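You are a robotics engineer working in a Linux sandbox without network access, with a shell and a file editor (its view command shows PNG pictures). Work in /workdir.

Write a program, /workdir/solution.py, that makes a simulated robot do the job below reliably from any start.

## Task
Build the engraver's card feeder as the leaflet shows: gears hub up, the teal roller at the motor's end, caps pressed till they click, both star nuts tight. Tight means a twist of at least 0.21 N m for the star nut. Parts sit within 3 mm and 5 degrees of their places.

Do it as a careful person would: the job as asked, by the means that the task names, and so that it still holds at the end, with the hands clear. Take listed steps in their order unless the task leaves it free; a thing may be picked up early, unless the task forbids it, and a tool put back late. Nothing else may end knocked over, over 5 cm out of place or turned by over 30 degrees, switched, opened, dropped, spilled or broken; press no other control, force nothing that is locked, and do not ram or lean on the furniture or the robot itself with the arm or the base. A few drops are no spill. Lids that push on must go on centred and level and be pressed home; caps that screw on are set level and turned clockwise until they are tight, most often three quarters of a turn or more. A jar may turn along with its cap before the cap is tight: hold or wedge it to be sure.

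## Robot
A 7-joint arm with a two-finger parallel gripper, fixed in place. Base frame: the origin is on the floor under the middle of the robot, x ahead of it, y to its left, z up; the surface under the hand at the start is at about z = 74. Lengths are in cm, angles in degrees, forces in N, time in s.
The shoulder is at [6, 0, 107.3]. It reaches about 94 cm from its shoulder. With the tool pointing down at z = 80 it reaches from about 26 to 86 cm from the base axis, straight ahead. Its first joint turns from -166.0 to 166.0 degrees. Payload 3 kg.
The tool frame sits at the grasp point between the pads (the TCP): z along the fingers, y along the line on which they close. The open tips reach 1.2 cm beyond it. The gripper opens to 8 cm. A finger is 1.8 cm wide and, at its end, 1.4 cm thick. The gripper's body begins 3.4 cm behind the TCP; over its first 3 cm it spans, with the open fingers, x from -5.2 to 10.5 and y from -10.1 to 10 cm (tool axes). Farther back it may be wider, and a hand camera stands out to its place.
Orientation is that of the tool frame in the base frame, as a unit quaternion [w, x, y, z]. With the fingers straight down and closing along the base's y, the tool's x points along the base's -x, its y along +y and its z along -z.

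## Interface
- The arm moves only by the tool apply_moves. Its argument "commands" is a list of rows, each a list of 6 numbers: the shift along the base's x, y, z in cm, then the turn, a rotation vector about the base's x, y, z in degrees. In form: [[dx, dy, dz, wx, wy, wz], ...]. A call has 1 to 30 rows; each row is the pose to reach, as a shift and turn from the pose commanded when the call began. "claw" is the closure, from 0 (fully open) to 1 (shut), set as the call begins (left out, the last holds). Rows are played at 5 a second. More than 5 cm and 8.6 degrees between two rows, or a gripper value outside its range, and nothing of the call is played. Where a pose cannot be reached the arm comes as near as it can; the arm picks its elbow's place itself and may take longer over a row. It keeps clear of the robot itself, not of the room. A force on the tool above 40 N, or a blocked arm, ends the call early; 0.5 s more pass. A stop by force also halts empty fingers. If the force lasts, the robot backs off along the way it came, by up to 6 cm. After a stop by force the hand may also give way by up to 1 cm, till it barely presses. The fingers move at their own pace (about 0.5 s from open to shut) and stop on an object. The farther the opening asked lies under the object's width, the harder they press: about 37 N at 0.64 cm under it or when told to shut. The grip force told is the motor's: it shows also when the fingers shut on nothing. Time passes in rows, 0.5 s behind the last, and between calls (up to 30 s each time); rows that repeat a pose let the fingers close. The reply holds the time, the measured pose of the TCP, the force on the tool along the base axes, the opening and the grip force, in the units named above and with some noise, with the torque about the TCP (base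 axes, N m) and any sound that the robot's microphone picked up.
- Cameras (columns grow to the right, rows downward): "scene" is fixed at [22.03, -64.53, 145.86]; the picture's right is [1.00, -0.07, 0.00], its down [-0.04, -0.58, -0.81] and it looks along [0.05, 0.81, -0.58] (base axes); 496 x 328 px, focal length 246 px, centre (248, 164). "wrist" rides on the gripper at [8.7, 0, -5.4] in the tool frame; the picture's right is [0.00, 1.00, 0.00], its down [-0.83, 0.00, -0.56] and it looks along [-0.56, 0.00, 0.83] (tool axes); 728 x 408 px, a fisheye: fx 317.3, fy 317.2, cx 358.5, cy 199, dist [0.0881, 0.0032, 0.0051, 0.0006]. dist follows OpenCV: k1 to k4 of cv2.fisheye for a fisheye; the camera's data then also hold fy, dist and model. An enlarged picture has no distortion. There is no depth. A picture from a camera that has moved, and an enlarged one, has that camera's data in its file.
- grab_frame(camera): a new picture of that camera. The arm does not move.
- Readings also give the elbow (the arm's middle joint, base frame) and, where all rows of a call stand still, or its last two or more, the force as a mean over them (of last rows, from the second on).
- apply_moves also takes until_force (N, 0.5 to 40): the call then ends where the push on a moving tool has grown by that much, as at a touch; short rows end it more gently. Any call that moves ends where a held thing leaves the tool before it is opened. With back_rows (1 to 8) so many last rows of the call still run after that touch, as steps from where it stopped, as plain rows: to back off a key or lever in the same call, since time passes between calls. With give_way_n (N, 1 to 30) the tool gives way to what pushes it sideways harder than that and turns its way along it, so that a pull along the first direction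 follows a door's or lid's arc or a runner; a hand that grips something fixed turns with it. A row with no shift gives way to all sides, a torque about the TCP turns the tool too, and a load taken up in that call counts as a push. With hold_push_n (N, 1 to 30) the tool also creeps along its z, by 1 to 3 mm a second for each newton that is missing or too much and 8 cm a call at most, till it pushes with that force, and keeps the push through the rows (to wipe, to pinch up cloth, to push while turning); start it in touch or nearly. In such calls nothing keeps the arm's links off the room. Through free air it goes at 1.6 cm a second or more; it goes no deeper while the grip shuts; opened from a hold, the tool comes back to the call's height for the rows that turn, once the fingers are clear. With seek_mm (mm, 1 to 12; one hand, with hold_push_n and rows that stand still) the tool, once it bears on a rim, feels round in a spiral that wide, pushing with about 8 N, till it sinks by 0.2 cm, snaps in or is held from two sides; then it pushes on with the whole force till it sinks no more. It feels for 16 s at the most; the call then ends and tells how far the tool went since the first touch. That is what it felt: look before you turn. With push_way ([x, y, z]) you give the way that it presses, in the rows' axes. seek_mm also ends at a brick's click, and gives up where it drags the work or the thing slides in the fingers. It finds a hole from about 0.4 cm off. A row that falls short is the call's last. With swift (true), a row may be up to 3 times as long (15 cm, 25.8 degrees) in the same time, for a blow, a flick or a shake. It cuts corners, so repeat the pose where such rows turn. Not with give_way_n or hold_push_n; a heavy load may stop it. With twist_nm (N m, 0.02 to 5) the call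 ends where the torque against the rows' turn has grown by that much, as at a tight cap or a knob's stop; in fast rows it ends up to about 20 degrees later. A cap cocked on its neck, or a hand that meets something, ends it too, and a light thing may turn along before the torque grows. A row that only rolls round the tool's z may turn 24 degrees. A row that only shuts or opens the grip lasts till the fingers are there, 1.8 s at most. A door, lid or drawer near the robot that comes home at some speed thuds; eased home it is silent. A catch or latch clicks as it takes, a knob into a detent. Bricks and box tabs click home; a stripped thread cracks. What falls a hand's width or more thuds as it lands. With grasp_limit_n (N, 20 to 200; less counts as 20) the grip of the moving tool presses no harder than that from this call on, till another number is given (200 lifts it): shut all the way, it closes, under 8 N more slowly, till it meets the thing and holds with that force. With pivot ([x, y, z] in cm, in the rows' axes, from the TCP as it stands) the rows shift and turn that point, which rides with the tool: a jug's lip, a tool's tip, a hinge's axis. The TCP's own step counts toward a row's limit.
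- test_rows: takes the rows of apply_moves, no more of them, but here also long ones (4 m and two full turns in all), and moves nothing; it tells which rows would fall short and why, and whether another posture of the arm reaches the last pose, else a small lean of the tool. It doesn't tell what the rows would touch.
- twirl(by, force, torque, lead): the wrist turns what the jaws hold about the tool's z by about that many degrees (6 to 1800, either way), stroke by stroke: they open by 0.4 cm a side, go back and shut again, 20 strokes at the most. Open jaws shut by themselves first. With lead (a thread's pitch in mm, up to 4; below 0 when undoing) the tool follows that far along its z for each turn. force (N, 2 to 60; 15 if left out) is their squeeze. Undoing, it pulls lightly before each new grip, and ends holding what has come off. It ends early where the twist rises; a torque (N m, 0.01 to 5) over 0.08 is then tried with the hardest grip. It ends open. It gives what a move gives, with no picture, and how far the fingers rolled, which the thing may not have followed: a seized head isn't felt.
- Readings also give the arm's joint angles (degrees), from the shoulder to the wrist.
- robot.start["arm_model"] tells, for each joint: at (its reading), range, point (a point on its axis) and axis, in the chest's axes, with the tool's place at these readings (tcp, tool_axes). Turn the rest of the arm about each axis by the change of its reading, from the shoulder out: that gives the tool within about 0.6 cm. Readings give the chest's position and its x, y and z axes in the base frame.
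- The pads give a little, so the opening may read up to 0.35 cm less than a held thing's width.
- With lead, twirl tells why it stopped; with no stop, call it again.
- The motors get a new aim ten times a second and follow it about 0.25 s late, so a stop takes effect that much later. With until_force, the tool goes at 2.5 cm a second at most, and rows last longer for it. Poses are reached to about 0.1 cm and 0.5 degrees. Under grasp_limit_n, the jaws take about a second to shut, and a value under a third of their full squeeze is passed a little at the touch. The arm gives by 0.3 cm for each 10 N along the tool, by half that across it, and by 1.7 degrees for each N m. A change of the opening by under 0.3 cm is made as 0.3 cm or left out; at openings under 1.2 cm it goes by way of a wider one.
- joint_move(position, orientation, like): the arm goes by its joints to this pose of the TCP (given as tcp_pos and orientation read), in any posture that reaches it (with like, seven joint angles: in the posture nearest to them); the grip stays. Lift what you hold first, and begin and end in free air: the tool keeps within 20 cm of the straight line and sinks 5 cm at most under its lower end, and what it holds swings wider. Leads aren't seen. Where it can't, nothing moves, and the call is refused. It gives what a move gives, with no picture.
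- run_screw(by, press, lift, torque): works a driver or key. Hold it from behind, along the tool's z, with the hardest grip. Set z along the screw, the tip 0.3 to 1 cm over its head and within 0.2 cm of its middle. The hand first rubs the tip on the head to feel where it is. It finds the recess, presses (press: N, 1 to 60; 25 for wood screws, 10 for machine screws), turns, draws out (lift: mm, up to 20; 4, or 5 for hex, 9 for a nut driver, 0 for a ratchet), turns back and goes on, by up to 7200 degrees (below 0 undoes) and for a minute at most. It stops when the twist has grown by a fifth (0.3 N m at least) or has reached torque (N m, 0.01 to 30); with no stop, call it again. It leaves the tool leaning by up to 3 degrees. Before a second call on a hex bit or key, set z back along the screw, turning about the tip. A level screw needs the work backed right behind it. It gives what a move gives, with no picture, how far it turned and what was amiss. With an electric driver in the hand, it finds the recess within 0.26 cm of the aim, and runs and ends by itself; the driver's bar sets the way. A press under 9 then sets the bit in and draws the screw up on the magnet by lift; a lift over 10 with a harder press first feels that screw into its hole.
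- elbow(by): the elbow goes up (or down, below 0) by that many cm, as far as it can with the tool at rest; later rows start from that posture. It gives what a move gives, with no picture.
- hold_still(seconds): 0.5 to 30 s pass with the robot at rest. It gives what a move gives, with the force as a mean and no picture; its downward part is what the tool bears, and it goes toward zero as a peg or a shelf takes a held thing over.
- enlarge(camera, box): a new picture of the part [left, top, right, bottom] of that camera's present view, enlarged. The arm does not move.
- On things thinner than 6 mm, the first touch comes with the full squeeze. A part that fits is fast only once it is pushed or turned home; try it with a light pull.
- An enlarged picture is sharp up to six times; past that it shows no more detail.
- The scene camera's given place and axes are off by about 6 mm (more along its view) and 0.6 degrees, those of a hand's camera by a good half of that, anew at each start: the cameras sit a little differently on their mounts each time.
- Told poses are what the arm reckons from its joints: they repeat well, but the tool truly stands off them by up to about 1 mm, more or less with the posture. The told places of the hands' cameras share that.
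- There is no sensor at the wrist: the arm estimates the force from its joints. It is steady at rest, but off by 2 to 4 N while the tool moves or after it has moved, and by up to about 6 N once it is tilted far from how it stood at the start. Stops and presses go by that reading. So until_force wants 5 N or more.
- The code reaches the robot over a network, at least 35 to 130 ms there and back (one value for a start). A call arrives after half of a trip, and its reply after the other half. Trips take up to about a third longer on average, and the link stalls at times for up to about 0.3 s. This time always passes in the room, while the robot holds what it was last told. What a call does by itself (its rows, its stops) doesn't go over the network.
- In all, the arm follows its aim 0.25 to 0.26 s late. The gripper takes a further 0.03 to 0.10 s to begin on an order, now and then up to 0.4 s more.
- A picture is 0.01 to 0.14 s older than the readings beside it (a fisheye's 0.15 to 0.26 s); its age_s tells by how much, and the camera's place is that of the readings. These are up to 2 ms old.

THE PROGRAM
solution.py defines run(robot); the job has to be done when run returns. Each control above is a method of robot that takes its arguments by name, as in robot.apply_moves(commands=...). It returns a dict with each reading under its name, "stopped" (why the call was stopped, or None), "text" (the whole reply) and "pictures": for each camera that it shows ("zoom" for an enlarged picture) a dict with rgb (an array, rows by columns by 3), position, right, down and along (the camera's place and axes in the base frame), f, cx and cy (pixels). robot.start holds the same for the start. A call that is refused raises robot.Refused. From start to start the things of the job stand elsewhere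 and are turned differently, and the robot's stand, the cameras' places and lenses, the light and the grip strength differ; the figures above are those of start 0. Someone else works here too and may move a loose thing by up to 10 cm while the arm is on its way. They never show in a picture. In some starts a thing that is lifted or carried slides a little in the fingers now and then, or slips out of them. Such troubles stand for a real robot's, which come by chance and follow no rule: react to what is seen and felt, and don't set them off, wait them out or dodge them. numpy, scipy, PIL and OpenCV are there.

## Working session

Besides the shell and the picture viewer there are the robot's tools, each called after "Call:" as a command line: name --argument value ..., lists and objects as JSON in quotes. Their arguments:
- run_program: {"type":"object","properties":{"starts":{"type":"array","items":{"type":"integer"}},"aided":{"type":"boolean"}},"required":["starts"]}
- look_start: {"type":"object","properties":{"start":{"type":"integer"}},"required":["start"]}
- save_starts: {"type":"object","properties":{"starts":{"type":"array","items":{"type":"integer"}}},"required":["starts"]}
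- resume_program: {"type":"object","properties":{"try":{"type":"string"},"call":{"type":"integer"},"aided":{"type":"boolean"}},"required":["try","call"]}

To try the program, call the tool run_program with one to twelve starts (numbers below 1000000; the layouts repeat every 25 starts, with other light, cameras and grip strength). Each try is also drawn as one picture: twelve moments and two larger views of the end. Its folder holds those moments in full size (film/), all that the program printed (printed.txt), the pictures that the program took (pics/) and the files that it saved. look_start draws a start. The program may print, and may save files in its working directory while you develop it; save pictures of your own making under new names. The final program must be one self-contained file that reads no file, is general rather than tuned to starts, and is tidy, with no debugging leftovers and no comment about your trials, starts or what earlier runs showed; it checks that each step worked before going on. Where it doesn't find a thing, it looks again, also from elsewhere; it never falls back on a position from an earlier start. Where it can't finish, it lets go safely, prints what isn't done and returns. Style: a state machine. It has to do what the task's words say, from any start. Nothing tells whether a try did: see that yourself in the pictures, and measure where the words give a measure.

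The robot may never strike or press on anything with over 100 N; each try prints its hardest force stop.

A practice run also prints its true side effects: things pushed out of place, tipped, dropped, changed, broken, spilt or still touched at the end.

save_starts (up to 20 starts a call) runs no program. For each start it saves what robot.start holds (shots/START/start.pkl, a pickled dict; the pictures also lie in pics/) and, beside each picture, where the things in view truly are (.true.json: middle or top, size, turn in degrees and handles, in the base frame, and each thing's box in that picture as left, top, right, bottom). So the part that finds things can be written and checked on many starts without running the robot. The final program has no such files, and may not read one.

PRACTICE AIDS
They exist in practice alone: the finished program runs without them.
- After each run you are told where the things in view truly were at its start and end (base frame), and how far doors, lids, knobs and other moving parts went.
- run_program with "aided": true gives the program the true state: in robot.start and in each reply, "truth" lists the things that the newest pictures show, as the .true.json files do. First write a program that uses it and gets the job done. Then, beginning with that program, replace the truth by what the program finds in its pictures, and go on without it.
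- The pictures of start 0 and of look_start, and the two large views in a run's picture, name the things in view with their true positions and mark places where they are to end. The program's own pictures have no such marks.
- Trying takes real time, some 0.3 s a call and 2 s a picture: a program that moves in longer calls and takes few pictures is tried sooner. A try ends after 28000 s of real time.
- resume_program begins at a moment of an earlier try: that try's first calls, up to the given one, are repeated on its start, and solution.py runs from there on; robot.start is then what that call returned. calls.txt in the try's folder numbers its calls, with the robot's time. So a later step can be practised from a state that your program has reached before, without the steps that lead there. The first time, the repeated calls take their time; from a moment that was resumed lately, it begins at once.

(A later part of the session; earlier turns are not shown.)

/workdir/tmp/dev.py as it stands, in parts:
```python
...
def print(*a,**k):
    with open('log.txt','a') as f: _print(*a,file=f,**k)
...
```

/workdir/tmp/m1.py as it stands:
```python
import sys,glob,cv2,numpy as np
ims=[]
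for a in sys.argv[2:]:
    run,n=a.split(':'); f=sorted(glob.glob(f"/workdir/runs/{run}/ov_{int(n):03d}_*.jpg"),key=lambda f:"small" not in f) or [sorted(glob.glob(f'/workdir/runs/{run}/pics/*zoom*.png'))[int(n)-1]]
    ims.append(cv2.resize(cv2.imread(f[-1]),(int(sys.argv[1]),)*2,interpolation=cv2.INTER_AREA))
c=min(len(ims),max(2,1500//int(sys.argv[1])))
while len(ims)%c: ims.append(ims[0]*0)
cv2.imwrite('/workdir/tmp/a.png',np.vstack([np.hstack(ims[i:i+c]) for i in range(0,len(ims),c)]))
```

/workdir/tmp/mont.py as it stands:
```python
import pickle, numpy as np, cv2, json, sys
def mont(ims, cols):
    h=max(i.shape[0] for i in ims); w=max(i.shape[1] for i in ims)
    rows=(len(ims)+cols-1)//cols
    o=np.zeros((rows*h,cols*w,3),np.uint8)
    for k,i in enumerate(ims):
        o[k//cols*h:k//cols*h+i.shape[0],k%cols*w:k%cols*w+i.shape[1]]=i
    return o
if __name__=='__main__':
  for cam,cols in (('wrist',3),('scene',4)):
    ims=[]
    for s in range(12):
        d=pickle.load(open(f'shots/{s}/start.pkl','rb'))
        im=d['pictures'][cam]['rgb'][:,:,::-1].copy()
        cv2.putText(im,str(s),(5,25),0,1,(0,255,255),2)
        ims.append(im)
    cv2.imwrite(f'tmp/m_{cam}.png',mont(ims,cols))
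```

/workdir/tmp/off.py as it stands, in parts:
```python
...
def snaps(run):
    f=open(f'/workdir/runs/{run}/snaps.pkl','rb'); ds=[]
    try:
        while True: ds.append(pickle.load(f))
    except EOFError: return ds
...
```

```bash
cd /workdir && for d in runs/037_start*; do echo -n "$(basename $d): "; grep -B2 -h "twirl" $d/log.txt | grep "^  c" | sed -E "s/.*(apply|twirl).*-> \[([0-9.-]+), ([0-9.-]+), ([0-9.]+)\].* q3 (-?[0-9]+) q7 (-?[0-9]+) *(.{0,9}).*/\1 \2 \3 \4 q\5,\6/" | awk '{ if($1=="apply"){x=$2;y=$3; printf "\n    z%.2f %s |", $4,$5} else printf " (%.2f %.2f z%.2f %s)", $2-x,$3-y,$4,$5}'; echo; done
```

```text
037_start126: 
    z83.25 q5,-36 | (0.00 0.08 z83.03 q-14,114) (0.00 0.02 z82.75 q-12,116) (-0.01 0.04 z82.77 q14,-2)
    z83.28 q5,-39 | (-0.01 0.09 z82.94 q-34,118) (0.01 0.04 z82.70 q-35,119) (0.01 0.00 z82.75 q-3,-21)
037_start127: 
    z83.19 q6,-39 | (-0.03 -0.04 z82.80 q-3,106) (-0.08 -0.11 z82.39 q-3,107) (-0.11 -0.08 z82.38 q-8,-22)
    z83.18 q1,-37 | (-0.05 0.04 z82.92 q-23,119) (-0.11 0.06 z82.47 q-24,119) (-0.09 0.05 z82.43 q6,-16)
037_start128: 
    z83.16 q2,-39 | (0.02 0.00 z82.81 q-16,119) (0.01 0.01 z82.58 q-17,119) (0.04 -0.05 z82.47 q23,-64)
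    z83.17 q1,-41 | (-0.04 -0.18 z82.77 q-33,119) (0.01 -0.12 z82.50 q-33,119) (-0.07 -0.16 z82.44 q1,-14)
037_start129: 
    z83.20 q4,-40 | (0.01 0.03 z82.93 q-38,119) (0.01 0.00 z82.79 q-38,119) (0.01 -0.08 z82.75 q-4,-21)
    z83.17 q2,-40 | (0.00 0.06 z82.91 q-19,119) (0.02 0.07 z82.60 q-19,119) (0.06 -0.03 z82.53 q23,-64)
037_start131: 
    z83.12 q7,-36 | (0.04 -0.12 z83.08 q-40,119) (0.08 -0.21 z83.20 q-41,119) (1.39 -0.82 z83.47 q-21,54)
    z83.12 q16,-35 | (-0.07 -0.01 z82.64 q10,103) (-0.20 -0.05 z82.25 q9,105) (-0.12 -0.13 z82.28 q19,38)
037_start132: 
    z83.27 q6,-36 | (0.03 -0.02 z83.02 q-41,119) (0.01 -0.02 z82.98 q-38,120) (-0.01 -0.08 z82.91 q-8,-24)
    z83.21 q3,-37 | (-0.03 -0.02 z82.97 q-23,118) (-0.04 -0.01 z82.73 q-23,118) (-0.05 0.01 z82.68 q19,-62)
037_start134: 
    z83.15 q-4,-29 | (-0.08 -0.04 z82.86 q-24,110) (0.05 0.16 z82.70 q-22,112) (-0.07 -0.04 z82.59 q14,-56)
    z83.17 q-3,-42 | (-0.08 -0.06 z82.75 q-39,119) (-0.08 -0.10 z82.47 q-39,118) (-0.09 -0.09 z82.49 q-8,-18)
037_start135: 
    z83.16 q-22,-52 | (0.05 0.07 z82.74 q-35,119) (-0.01 0.04 z82.45 q-34,119) (-0.03 -0.02 z82.43 q-0,-19)
    z83.13 q4,-36 | (-0.04 0.04 z82.82 q-22,119) (-0.15 0.12 z82.52 q-23,119) (-0.13 0.07 z82.57 q18,-61)
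037_start136: 
    z83.24 q-7,-45 | (-0.05 0.07 z82.95 q-35,118) (-0.04 0.06 z82.72 q-34,119) (-0.08 0.01 z82.68 q-1,-20)
    z83.15 q5,-36 | (-0.03 -0.04 z82.70 q3,104) (-0.04 -0.03 z82.38 q4,105) (-0.07 -0.06 z82.29 q27,-65)
037_start138: 
    z83.23 q33,-21 | (0.01 0.02 z82.92 q-21,119) (0.02 0.03 z82.59 q-21,118) (-0.01 0.05 z82.52 q11,-17)
    z83.20 q5,-40 | (-0.02 -0.10 z82.74 q-43,119) (0.05 -0.15 z82.34 q-40,119) (0.01 -0.13 z82.33 q-8,-28)
037_start144: 
    z83.18 q3,-40 | (0.04 -0.11 z82.75 q-32,118) (0.02 -0.10 z82.48 q-32,119) (0.07 -0.17 z82.41 q2,-15)
    z83.15 q14,-32 | (-0.03 0.01 z82.96 q-2,119) (-0.04 -0.07 z82.74 q-3,119) (0.03 -0.07 z82.69 q35,-55)
037_start147: 
    z83.18 q7,-34 | (-0.04 0.01 z82.77 q-8,119) (0.02 0.04 z82.32 q-8,119) (-0.08 0.08 z82.33 q30,-63)
    z83.12 q-6,-43 | (0.06 0.00 z82.74 q-37,119) (0.01 -0.05 z82.39 q-36,119) (-0.02 -0.04 z82.34 q-2,-18)
```

```bash
cd /workdir && grep -n "CHOOSE bearing" runs/037_start129/log.txt runs/037_start147/log.txt; awk '/CHOOSE bearing/{p=1} /CHOOSE star/{p=0} p' runs/037_start129/log.txt | cut -c1-210 | head -70; awk '/CHOOSE bearing/{p=1} /CHOOSE star/{p=0} p' runs/037_start147/log.txt | grep -v "^  c" | cut -c1-210 | head -30; grep -h "held \(deck\|bearing\)" runs/037_start*/log.txt | awk '{print $3, ($3=="deck")?$4:$5}' | sort | uniq -c
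```

```text
runs/037_start129/log.txt:534:CHOOSE bearing bar c452
runs/037_start129/log.txt:552:CHOOSE bearing bar c466
runs/037_start147/log.txt:509:CHOOSE bearing bar c426
runs/037_start147/log.txt:555:CHOOSE bearing bar c465
CHOOSE bearing bar c452
LOCATE  c452
  c453 t702 apply 19 {'claw': 0.0} -> [42.12, 72.74, 93.26] F[-0.8, -1.5, -0.6] w7.97 g0.1 q3 1 q7 106  
   v105 small 
   v105 plate bearing bar 1.00 [43.69 70.76 75.32] yaw 125.0 lean 0.1
GRASP  c455
  c456 t707 apply 4 {'claw': np.float64(0.55)} -> [42.25, 72.82, 79.22] F[-0.1, -1.0, -0.6] w3.6 g0.1 q3 2 q7 102  
  c457 t708 apply 4 {'until_force': 12} -> [42.16, 72.87, 76.15] F[-0.3, -0.6, 0.4] w3.6 g0.1 q3 3 q7 102  
  c458 t710 apply 1 {'claw': 1.0} -> [42.18, 72.84, 76.16] F[-0.5, -0.1, 0.5] w2.16 g42.2 q3 3 q7 102  
   v106 held bearing bar 0.96 [43.69 70.73 75.30] yaw 125.3 lean 0.0 local [-2.732  0.022 -0.131] exp [-2.696e+00  1.000e-03 -1.390e-01]
  c461 t712 apply 2 {} -> [42.19, 72.85, 79.26] F[0.1, -0.2, -1.2] w2.16 g41.9 q3 3 q7 102  
CARRY  c461
  c462 t713 apply 16 {} -> [42.37, 68.56, 83.75] F[-0.7, 0.7, 0.0] w0.0 g33.0 q3 4 q7 88 stopped in row 5: the held thing left the tool; the commanded pose is  
SEARCH  c462
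  c463 t714 apply 1 {} -> [42.39, 68.48, 84.92] F[-1.1, 0.3, -1.4] w0.0 g32.5 q3 4 q7 88  
  c464 t718 apply 14 {'claw': 0.0} -> [39.42, 63.05, 98.3] F[-0.3, 0.8, -0.4] w7.99 g0.1 q3 14 q7 4  
   v107 small 
   v107 plate bearing bar 1.00 [44.36 69.50 75.35] yaw 105.2 lean 0.2
CHOOSE bearing bar c466
LOCATE  c466
  c467 t724 apply 6 {'claw': 0.0} -> [46.44, 61.91, 93.42] F[-1.2, -1.6, 0.7] w7.99 g0.0 q3 19 q7 -41  
   v108 small 
   v108 plate bearing bar 1.00 [44.38 69.52 75.34] yaw 105.2 lean 0.2
GRASP  c469
  c470 t730 apply 4 {'claw': np.float64(0.55)} -> [46.42, 61.92, 79.31] F[-1.1, -1.2, -1.9] w3.57 g0.0 q3 17 q7 -39  
  c471 t731 apply 4 {'until_force': 12} -> [46.5, 61.88, 76.28] F[-1.3, -0.9, 1.8] w3.57 g0.1 q3 16 q7 -39  
  c472 t732 apply 1 {'claw': 1.0} -> [46.5, 61.88, 76.28] F[-1.1, -0.7, 1.8] w2.16 g42.0 q3 16 q7 -39  
   v109 held bearing bar 0.67 [44.39 69.54 75.28] yaw 105.3 lean 0.1 local [-7.951  0.04   0.965] exp [-7.931e+00 -1.000e-03  9.060e-01]
  c475 t735 apply 1 {'claw': 0.55} -> [46.49, 61.88, 76.28] F[-1.3, -0.9, 1.8] w3.56 g0.2 q3 16 q7 -39  
  c476 t736 apply 2 {} -> [46.45, 61.82, 79.31] F[-0.9, -0.9, 1.2] w3.56 g0.0 q3 17 q7 -39  
LOCATE  c476
  c477 t739 apply 4 {'claw': 0.0} -> [46.4, 61.89, 93.4] F[-2.6, 0.3, -1.2] w7.99 g0.0 q3 20 q7 -41  
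   v110 small 
   v110 plate bearing bar 1.00 [44.39 69.52 75.36] yaw 105.3 lean 0.2
GRASP  c479
  c480 t744 apply 4 {'claw': np.float64(0.55)} -> [46.51, 62.0, 79.41] F[-1.0, -1.8, 0.9] w3.61 g0.1 q3 17 q7 -39  
  c481 t746 apply 4 {'until_force': 12} -> [46.43, 61.88, 76.29] F[-0.1, -0.2, 1.7] w3.61 g0.0 q3 16 q7 -39  
  c482 t747 apply 1 {'claw': 1.0} -> [46.47, 61.87, 76.26] F[-2.1, 0.8, 0.4] w2.16 g41.9 q3 16 q7 -39  
   v111 held bearing bar 0.67 [44.40 69.63 75.31] yaw 105.0 lean 0.4 local [-8.035 -0.063  0.889] exp [-7.935e+00  1.000e-03  8.640e-01]
  c485 t750 apply 1 {'claw': 0.55} -> [46.47, 61.87, 76.26] F[-1.9, 0.6, 0.4] w3.56 g0.0 q3 16 q7 -39  
  c486 t751 apply 2 {} -> [46.46, 61.86, 79.31] F[-0.8, -0.4, 0.1] w3.56 g0.1 q3 17 q7 -39  
LOCATE  c486
  c487 t757 apply 22 {'claw': 0.0} -> [46.64, 61.67, 91.59] F[0.0, -0.3, -0.6] w7.97 g0.2 q3 4 q7 87  
  c488 t758 apply 3 {'claw': 0.0} -> [46.56, 61.51, 93.27] F[-0.9, -1.1, 0.2] w7.97 g0.1 q3 3 q7 104  
   v112 small 
   v112 plate bearing bar 1.00 [44.44 69.54 75.33] yaw 104.9 lean 0.1
GRASP  c490
  c491 t764 apply 4 {'claw': np.float64(0.55)} -> [46.56, 61.65, 79.28] F[-1.2, 0.1, 1.9] w3.58 g0.0 q3 5 q7 94  
  c492 t766 apply 4 {'until_force': 12} -> [46.56, 61.54, 76.14] F[-1.7, -1.6, 1.1] w3.58 g0.0 q3 6 q7 93  
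  c493 t767 apply 1 {'claw': 1.0} -> [46.55, 61.54, 76.18] F[-2.5, -1.6, 0.7] w2.17 g42.3 q3 6 q7 93  
   v113 held bearing bar 1.00 [44.46 69.55 75.32] yaw 104.8 lean 0.1 local [6.937 0.06  4.605] exp [ 6.937e+00 -1.000e-03  4.585e+00]
  c496 t769 apply 2 {} -> [46.54, 61.59, 79.24] F[-0.3, 0.1, -1.6] w2.17 g41.9 q3 5 q7 95  
CARRY  c496
  c497 t774 apply 22 {} -> [49.1, 52.52, 91.1] F[-0.5, -1.7, -2.3] w2.17 g42.2 q3 -9 q7 17  
  c498 t776 apply 4 {} -> [49.13, 52.4, 87.71] F[-0.1, 0.3, 0.0] w2.17 g41.9 q3 -4 q7 14  
ALIGN  c498
   v114 fit chassis 0.94 [45.25 42.79 73.99] yaw 30.8 lean 0.1 moved [-0.004  0.    -0.009][0.12 0.03 0.06]
   v115 held bearing bar 0.95 [41.96 48.18 86.84] yaw -149.3 lean 0.3 local [6.967 0.043 4.65 ] exp [6.937 0.06  4.605]
THREAD  c501
  c502 t780 apply 9 {} -> [52.79, 46.42, 84.71] F[-0.5, -1.1, -0.7] w2.17 g42.1 q3 -5 q7 8  
  c503 t781 apply 1 {'until_force': 12} -> [52.82, 46.45, 83.27] F[-1.1, 0.0, -1.7] w2.17 g42.0 q3 -5 q7 8  
  c504 t782 apply 6 {'until_force': 8} -> [52.76, 46.48, 82.46] F[-0.8, -0.3, 0.2] w2.17 g42.1 q3 -5 q7 8  
  c505 t784 apply 5 {'until_force': 8} -> [52.77, 46.46, 80.83] F[-0.8, 0.5, 1.2] w2.17 g41.9 q3 -5 q7 8  
RELEASE  c505
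  c506 t785 apply 1 {'claw': 0.65} -> [52.77, 46.47, 80.84] F[-0.5, 0.2, 1.6] w2.77 g0.0 q3 -4 q7 8  
  c507 t786 apply 2 {} -> [52.7, 46.45, 84.93] F[-3.0, 1.1, -0.6] w2.77 g0.1 q3 -6 q7 8  
CHECK  c507
  c508 t787 apply 1 {'claw': 0.0} -> [52.71, 46.46, 84.95] F[-3.0, 0.8, -0.4] w7.99 g0.0 q3 -6 q7 8  
   v116 pin bearing bar 0.96 [45.63 42.28 79.87] yaw 30.8 lean 0.7 moved [0.063 0.06  0.008][-0.62  0.43 -0.02]
## 18 bearing bar c510: CHO LOC GRA CAR SEARCH@462 CHO LOC GRA LOC GRA LOC GRA CAR ALI THR REL CHE
CHOOSE bearing bar c426
LOCATE  c426
   v92 small 
   v92 plate bearing bar 1.00 [32.60 83.93 75.41] yaw 124.8 lean 0.1
GRASP  c429
   v93 held bearing bar 0.78 [32.63 83.95 75.34] yaw 124.7 lean 0.3 local [-7.892  0.098  1.124] exp [-7.887  0.138  1.047]
LOCATE  c436
   v94 small 
   v94 plate bearing bar 1.00 [32.58 83.89 75.37] yaw 124.6 lean 0.1
GRASP  c439
   v95 held bearing bar 0.76 [32.63 83.95 75.36] yaw 124.1 lean 0.4 local [-7.927  0.023  1.056] exp [-7.91   0.137  1.022]
LOCATE  c446
   v96 small 
   v96 plate bearing bar 0.98 [32.55 83.91 75.37] yaw 124.2 lean 0.2
GRASP  c450
   v97 held bearing bar 0.91 [32.64 83.95 75.28] yaw 124.5 lean 0.1 local [ 7.457 -0.248  3.354] exp [ 7.486 -0.137  3.259]
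CARRY  c456
SET_DOWN  c456
SEARCH  c461
   v98 small 
   v98 plate bearing bar 1.00 [19.00 55.94 74.00] yaw 96.1 lean 0.2
CHOOSE bearing bar c465
LOCATE  c465
   v99 small 
   v99 plate bearing bar 1.00 [18.99 55.98 74.00] yaw 96.2 lean 0.1
GRASP  c468
   v100 held bearing bar 0.94 [19.02 56.05 73.93] yaw 96.2 lean 0.1 local [-2.858  0.024  1.474] exp [-2.799e+00  1.000e-03  1.401e+00]
CARRY  c474
ALIGN  c475
   v101 fit chassis 0.88 [35.86 53.70 73.97] yaw -75.7 lean 0.2 moved [-0.016 -0.025 -0.027][0.03 0.17 0.04]
      2 bearing 0.67
      1 bearing 0.76
      1 bearing 0.78
      1 bearing 0.85
      1 bearing 0.86
      2 bearing 0.89
      1 bearing 0.90
      4 bearing 0.91
      1 bearing 0.92
      3 bearing 0.93
      3 bearing 0.94
      6 bearing 0.95
      2 bearing 0.96
      1 bearing 0.97
      2 bearing 1.00
      1 deck 0.87
      1 deck 0.88
      4 deck 0.89
      2 deck 0.90
      2 deck 0.91
      3 deck 0.92
      4 deck 0.93
      2 deck 0.94
      1 deck 0.95
      1 deck 0.96
      3 deck 0.97
```

```bash
cd /workdir && python3 tmp/m1.py 420 037_start129:109 037_start129:113 037_start147:93 037_start147:97 037_start129:106 037_start129:115; awk '/CHOOSE cap/{n++} n>=1&&n<=5' runs/037_start138/log.txt | grep -v "^  c" | cut -c1-200 | head -70; grep "^loose" runs/037_start138/log.txt runs/037_start129/log.txt | grep -o "('cap'[^)]*)"
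```

```text
CHOOSE cap at the motor's end c330
LOCATE  c330
   v76 small cap 0.97
GRASP  c333
CARRY  c337
ALIGN  c338
   v77 fit chassis 0.87 [46.32 32.16 74.01] yaw -146.9 lean 0.1 moved [-0.002  0.031  0.014][-0.    0.13  0.  ]
   v78 held cap 0.81 [49.17 37.97 82.94] yaw 83.2 lean 0.4 local [-0.027  0.035  1.578] exp [-0.043  0.     1.575]
THREAD  c341
RELEASE  c345
CHECK  c347
   v79 pin cap 0.99 [49.20 37.99 79.86] yaw -146.9 lean 0.1 moved [-0.004 -0.025  0.073][ 0.11 -0.19  0.  ]
PRESS  c350
CHECK  c355
   v80 pin cap 0.99 [49.19 37.95 79.73] yaw -146.9 lean 0.2 moved [ 0.026 -0.003 -0.054][ 0.13 -0.21 -0.  ]
CHOOSE cap in the middle c358
LOCATE  c358
   v81 small cap 0.99
GRASP  c361
CARRY  c365
ALIGN  c366
   v82 fit chassis 0.90 [46.36 32.19 74.04] yaw -146.7 lean 0.1 moved [-0.044  0.002  0.036][0.05 0.06 0.13]
   v83 held cap 0.74 [44.47 34.81 82.90] yaw 78.2 lean 0.9 local [ 0.259 -0.004  1.494] exp [0.201 0.002 1.568]
THREAD  c369
RELEASE  c373
CHECK  c375
   v84 pin cap 1.00 [44.52 34.91 79.84] yaw -146.7 lean 0.1 moved [0.04  0.002 0.052][ 0.04 -0.08  0.  ]
PRESS  c378
CHECK  c383
   v85 pin cap 1.00 [44.53 34.91 79.72] yaw -146.7 lean 0.1 moved [ 0.037  0.003 -0.07 ][ 0.05 -0.11  0.  ]
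CHOOSE cap at the far end c386
SEARCH  c386
   v86 small 
CHOOSE cap at the far end c390
SEARCH  c390
   v87 small 
   v88 small 
   v89 small 
   v90 small 
   v91 small 
   v92 small 
   v93 small cap 1.00, star nu 0.98, star nu 0.95
   v94 small cap 1.00, star nu 0.99, star nu 0.94
   v95 small star nu 0.99, star nu 0.97
   v96 small star nu 1.00, star nu 0.98
   v97 small 
   v98 small 
   v87 plate bearing bar 1.00 [41.07 59.98 75.37] yaw 137.0 lean 0.0
CHOOSE cap at the far end c416
LOCATE  c416
   v99 small cap 0.99
GRASP  c420
CARRY  c424
ALIGN  c425
   v100 fit chassis 0.92 [46.33 32.18 74.02] yaw -146.8 lean 0.1 moved [ 0.031 -0.01   0.024][-0.06  0.11 -0.06]
   v101 held cap 0.82 [39.88 31.81 82.87] yaw 82.9 lean 0.2 local [-0.068  0.022  1.552] exp [-0.07  -0.003  1.555]
THREAD  c428
RELEASE  c432
CHECK  c434
   v102 pin cap 0.97 [39.86 31.85 79.82] yaw -146.8 lean 0.2 moved [-0.017  0.008  0.045][ 0.23 -0.18 -0.  ]
PRESS  c437
CHECK  c442
   v103 pin cap 0.99 [39.82 31.82 79.68] yaw -146.8 lean 0.2 moved [ 0.034  0.007 -0.094][ 0.26 -0.16 -0.  ]
## 17 cap c445: CHO SEARCH@386 CHO SEARCH@390 CHO LOC GRA CAR ALI THR REL CHE PRE CHE
CHOOSE bearing bar c445
LOCATE  c445
   v104 small 
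   v104 plate bearing bar 1.00 [41.15 59.93 75.37] yaw 137.0 lean 0.0
GRASP  c448
   v105 held bearing bar 0.90 [41.03 59.97 75.34] yaw 137.2 lean 0.2 local [2.625 0.015 1.623] exp [ 2.756e+00 -1.000e-03  1.626e+00]
('cap', [81.0, 28.0, 74.0])
('cap', [69.2, 31.0, 74.0])
('cap', [64.4, 33.5, 74.0])
('cap', [78.5, 24.0, 74.0])
('cap', [65.7, 29.5, 74.0])
('cap', [65.0, 37.3, 74.0])
```

View /workdir/tmp/a.png

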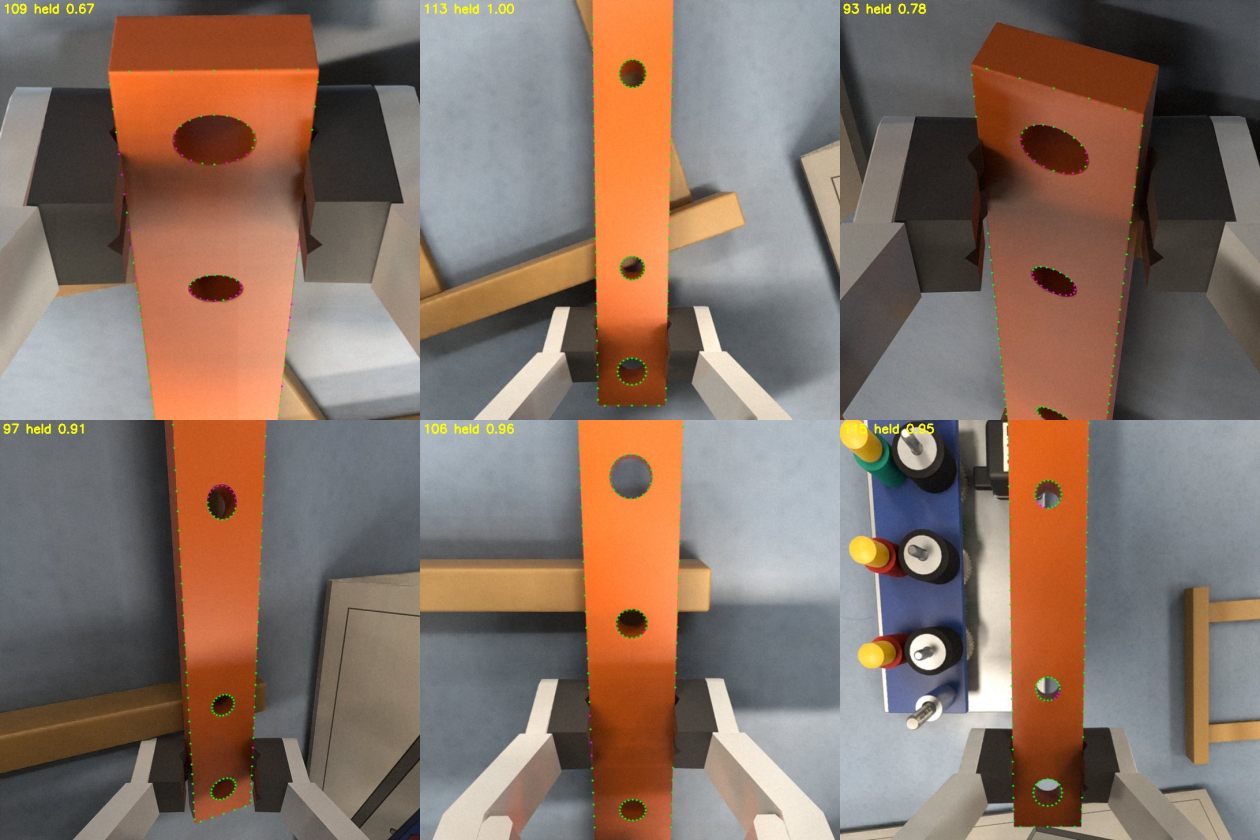

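```bash
cd /workdir/tmp && cat off.py | head -60; cat > t30.py <<'E'
from off import *
for run,c in (('037_start138',386),('037_start129',391)):
    ds=snaps(run)
    prev=None
    for d in ds:
        caps=[np.round(t[1][:3,3],1).tolist() for t in d['loose'] if t[0]=='cap']
        if caps!=prev: print(run,d['state'],d['call'],d['n'],caps)
        prev=caps
E
python3 t30.py
```

```text
import sys,json,glob,pickle,time; sys.path.insert(0,'/workdir'); sys.path.insert(0,'/workdir/tmp')
open('/workdir/tmp/clean.py','w').write('\n\n\n'.join(open(f).read().strip('\n') for f in sorted(glob.glob('/workdir/src/?_*.py')))+'\n')
from clean import *
import clean as S
from mont import mont
def pics(run):
    out=[]
    for f in sorted(glob.glob(f'/workdir/runs/{run}/pics/*zoom*.png')):
        out.append(f)
    return out
def pic(run,n):
    f=pics(run)[n-1]; d=json.load(open(f[:-4]+'.json')); d['rgb']=cv2.imread(f)[:,:,::-1].copy(); return d
def snap(run,i=0):
    return pickle.load(open(sorted(glob.glob(f'/workdir/runs/{run}/snap_*.pkl'))[i],'rb'))
def snaps(run):
    f=open(f'/workdir/runs/{run}/snaps.pkl','rb'); ds=[]
    try:
        while True: ds.append(pickle.load(f))
    except EOFError: return ds
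SH={s.name:s for s in (*SMALL_PARTS,*PLATES,CHASSIS,REST,LEAFLET)}
def un(t): return None if t is None else Thing(SH[t[0]],t[1],t[2])
def bench_of(d):
    b=Bench(); b.chassis=un(d['chassis']); b.leaflet=un(d['leaflet']); b.rest=un(d['rest']); b.loose=[un(t) for t in d['loose']]; b.fitted=leaflet_jobs()[:d['done']]; b.bare=d['bare']; b.outline=d['outline']; b.table=d['table']; return b
def surv(name):
    P=pickle.load(open(f'/workdir/surv/{name}.pkl','rb'))
    return [View(dict(p,rgb=cv2.imdecode(p['rgb'],1))) for p in P]
def truth(s):
    out=[]
    for f in glob.glob(f'/workdir/shots/{s if s<65 else s%25}/pics/*.true.json'):
        for t in json.load(open(f))['things']:
            if not any(o['name']==t['name'] and np.allclose(o['centre'],t['centre'],atol=.3) for o in out): out.append(t)
    return out
NM={'drive gear':DRIVE_GEAR,'pinch roller':RED_ROLLER,'bearing bar':BAR,'shaft cap':CAP,'drive roller':DRIVE_ROLLER,'idler gear':IDLER_GEAR,'feeder chassis':CHASSIS,'spacer sleeve':SLEEVE,'cleaning roller':TEAL_ROLLER,'feeder deck':DECK,'star nut':STAR_NUT}
def true_things(s):
    out=[]
    for k in range(s%25,65,25):
        for t in truth(k):
            if t['name'] in NM:
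                th=Thing(NM[t['name']],upright((*t['centre'][:2],t['foot_top_z'][0]),t['yaw']))
                if not any(apart(o.pose,th.pose)<.5 for o in out): out.append(th)
    return out
def start_view(s):
    p=pickle.load(open(f'/workdir/shots/{s}/start.pkl','rb'))['pictures']['wrist']
    K=np.array([[p['f'],0,p['cx']],[0,p['fy'],p['cy']],[0,0,1.]]); N=np.array([[340,0,320],[0,340,205],[0,0,1.]])
    im=cv2.fisheye.undistortImage(np.ascontiguousarray(p['rgb']),K,np.array(p['dist']),Knew=N,new_size=(640,300))
    return View(dict(p,rgb=im,f=340.,cx=320.,cy=205.))
def overlay(v,things,size=300,crop=None):
    im=v.rgb[:,:,::-1].copy()
    for t in things:
        m=replace(t.shape,creases=t.shape.creases+t.shape.teeth)
        for q in v.pixels(mapped(t.pose,v.edges(m,t.pose)[0])): cv2.circle(im,(int(q[0]*16),int(q[1]*16)),12,(0,0,255),-1,cv2.LINE_AA,4)
        a,b=v.pixels(mapped(t.pose,[(0,0,t.shape.height/2),(0,0,t.shape.height+1.5)])); cv2.line(im,tuple(map(int,a)),tuple(map(int,b)),(255,0,0),1)
    if crop is not None:
        c=v.pixels(crop[0]); r=crop[1]*v.scale(crop[0]); im=cv2.getRectSubPix(im,(int(2*r),int(2*r)),(float(c[0]),float(c[1])))
    im=cv2.resize(im,(size,size),interpolation=cv2.INTER_AREA); cv2.putText(im,' '.join(f'{t.score:.2f}/{lean_of(t.pose):.0f}' for t in things),(3,14),0,.5,(0,255,255),1); return im
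def sheet(ims,c):
    while len(ims)%c: ims.append(ims[0]*0)
    cv2.imwrite('/workdir/tmp/a.png',np.vstack([np.hstack(ims[i:i+c]) for i in range(0,len(ims),c)]))
def view_of(run,n):
    d=[d for d in snaps(run) if d['n']<n][-1]; b=bench_of(d); b.table=d['table']; b.outline=d['outline']
037_start138 SURVEY 0 0 []
037_start138 CHOOSE 40 17 [[81.0, 28.0, 74.0], [69.2, 31.0, 74.0], [64.4, 33.5, 74.0]]
037_start138 GRASP 333 76 [[81.0, 28.0, 74.0], [64.5, 33.6, 74.0]]
037_start138 CARRY 337 76 [[81.0, 28.0, 74.0]]
037_start138 GRASP 361 81 [[81.1, 28.0, 74.0]]
037_start138 CARRY 365 81 []
037_start138 CHOOSE 416 98 [[69.2, 31.1, 74.0]]
037_start138 CARRY 424 99 []
037_start129 SURVEY 0 0 []
037_start129 CHOOSE 40 17 [[78.5, 24.0, 74.0], [65.7, 29.5, 74.0], [65.0, 37.3, 74.0]]
037_start129 GRASP 258 61 [[65.7, 29.5, 74.0], [65.0, 37.3, 74.0], [78.7, 24.0, 73.9]]
037_start129 GRASP 278 65 [[78.7, 24.0, 73.9], [65.1, 37.4, 73.9]]
037_start129 GRASP 338 77 [[78.7, 24.0, 73.9], [65.1, 37.3, 73.9]]
037_start129 CARRY 342 77 [[78.7, 24.0, 73.9]]
037_start129 CARRY 370 82 []
037_start129 CHOOSE 421 99 [[65.6, 29.5, 75.4]]
037_start129 GRASP 425 100 [[65.8, 29.6, 73.9]]
037_start129 CARRY 429 100 []
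```

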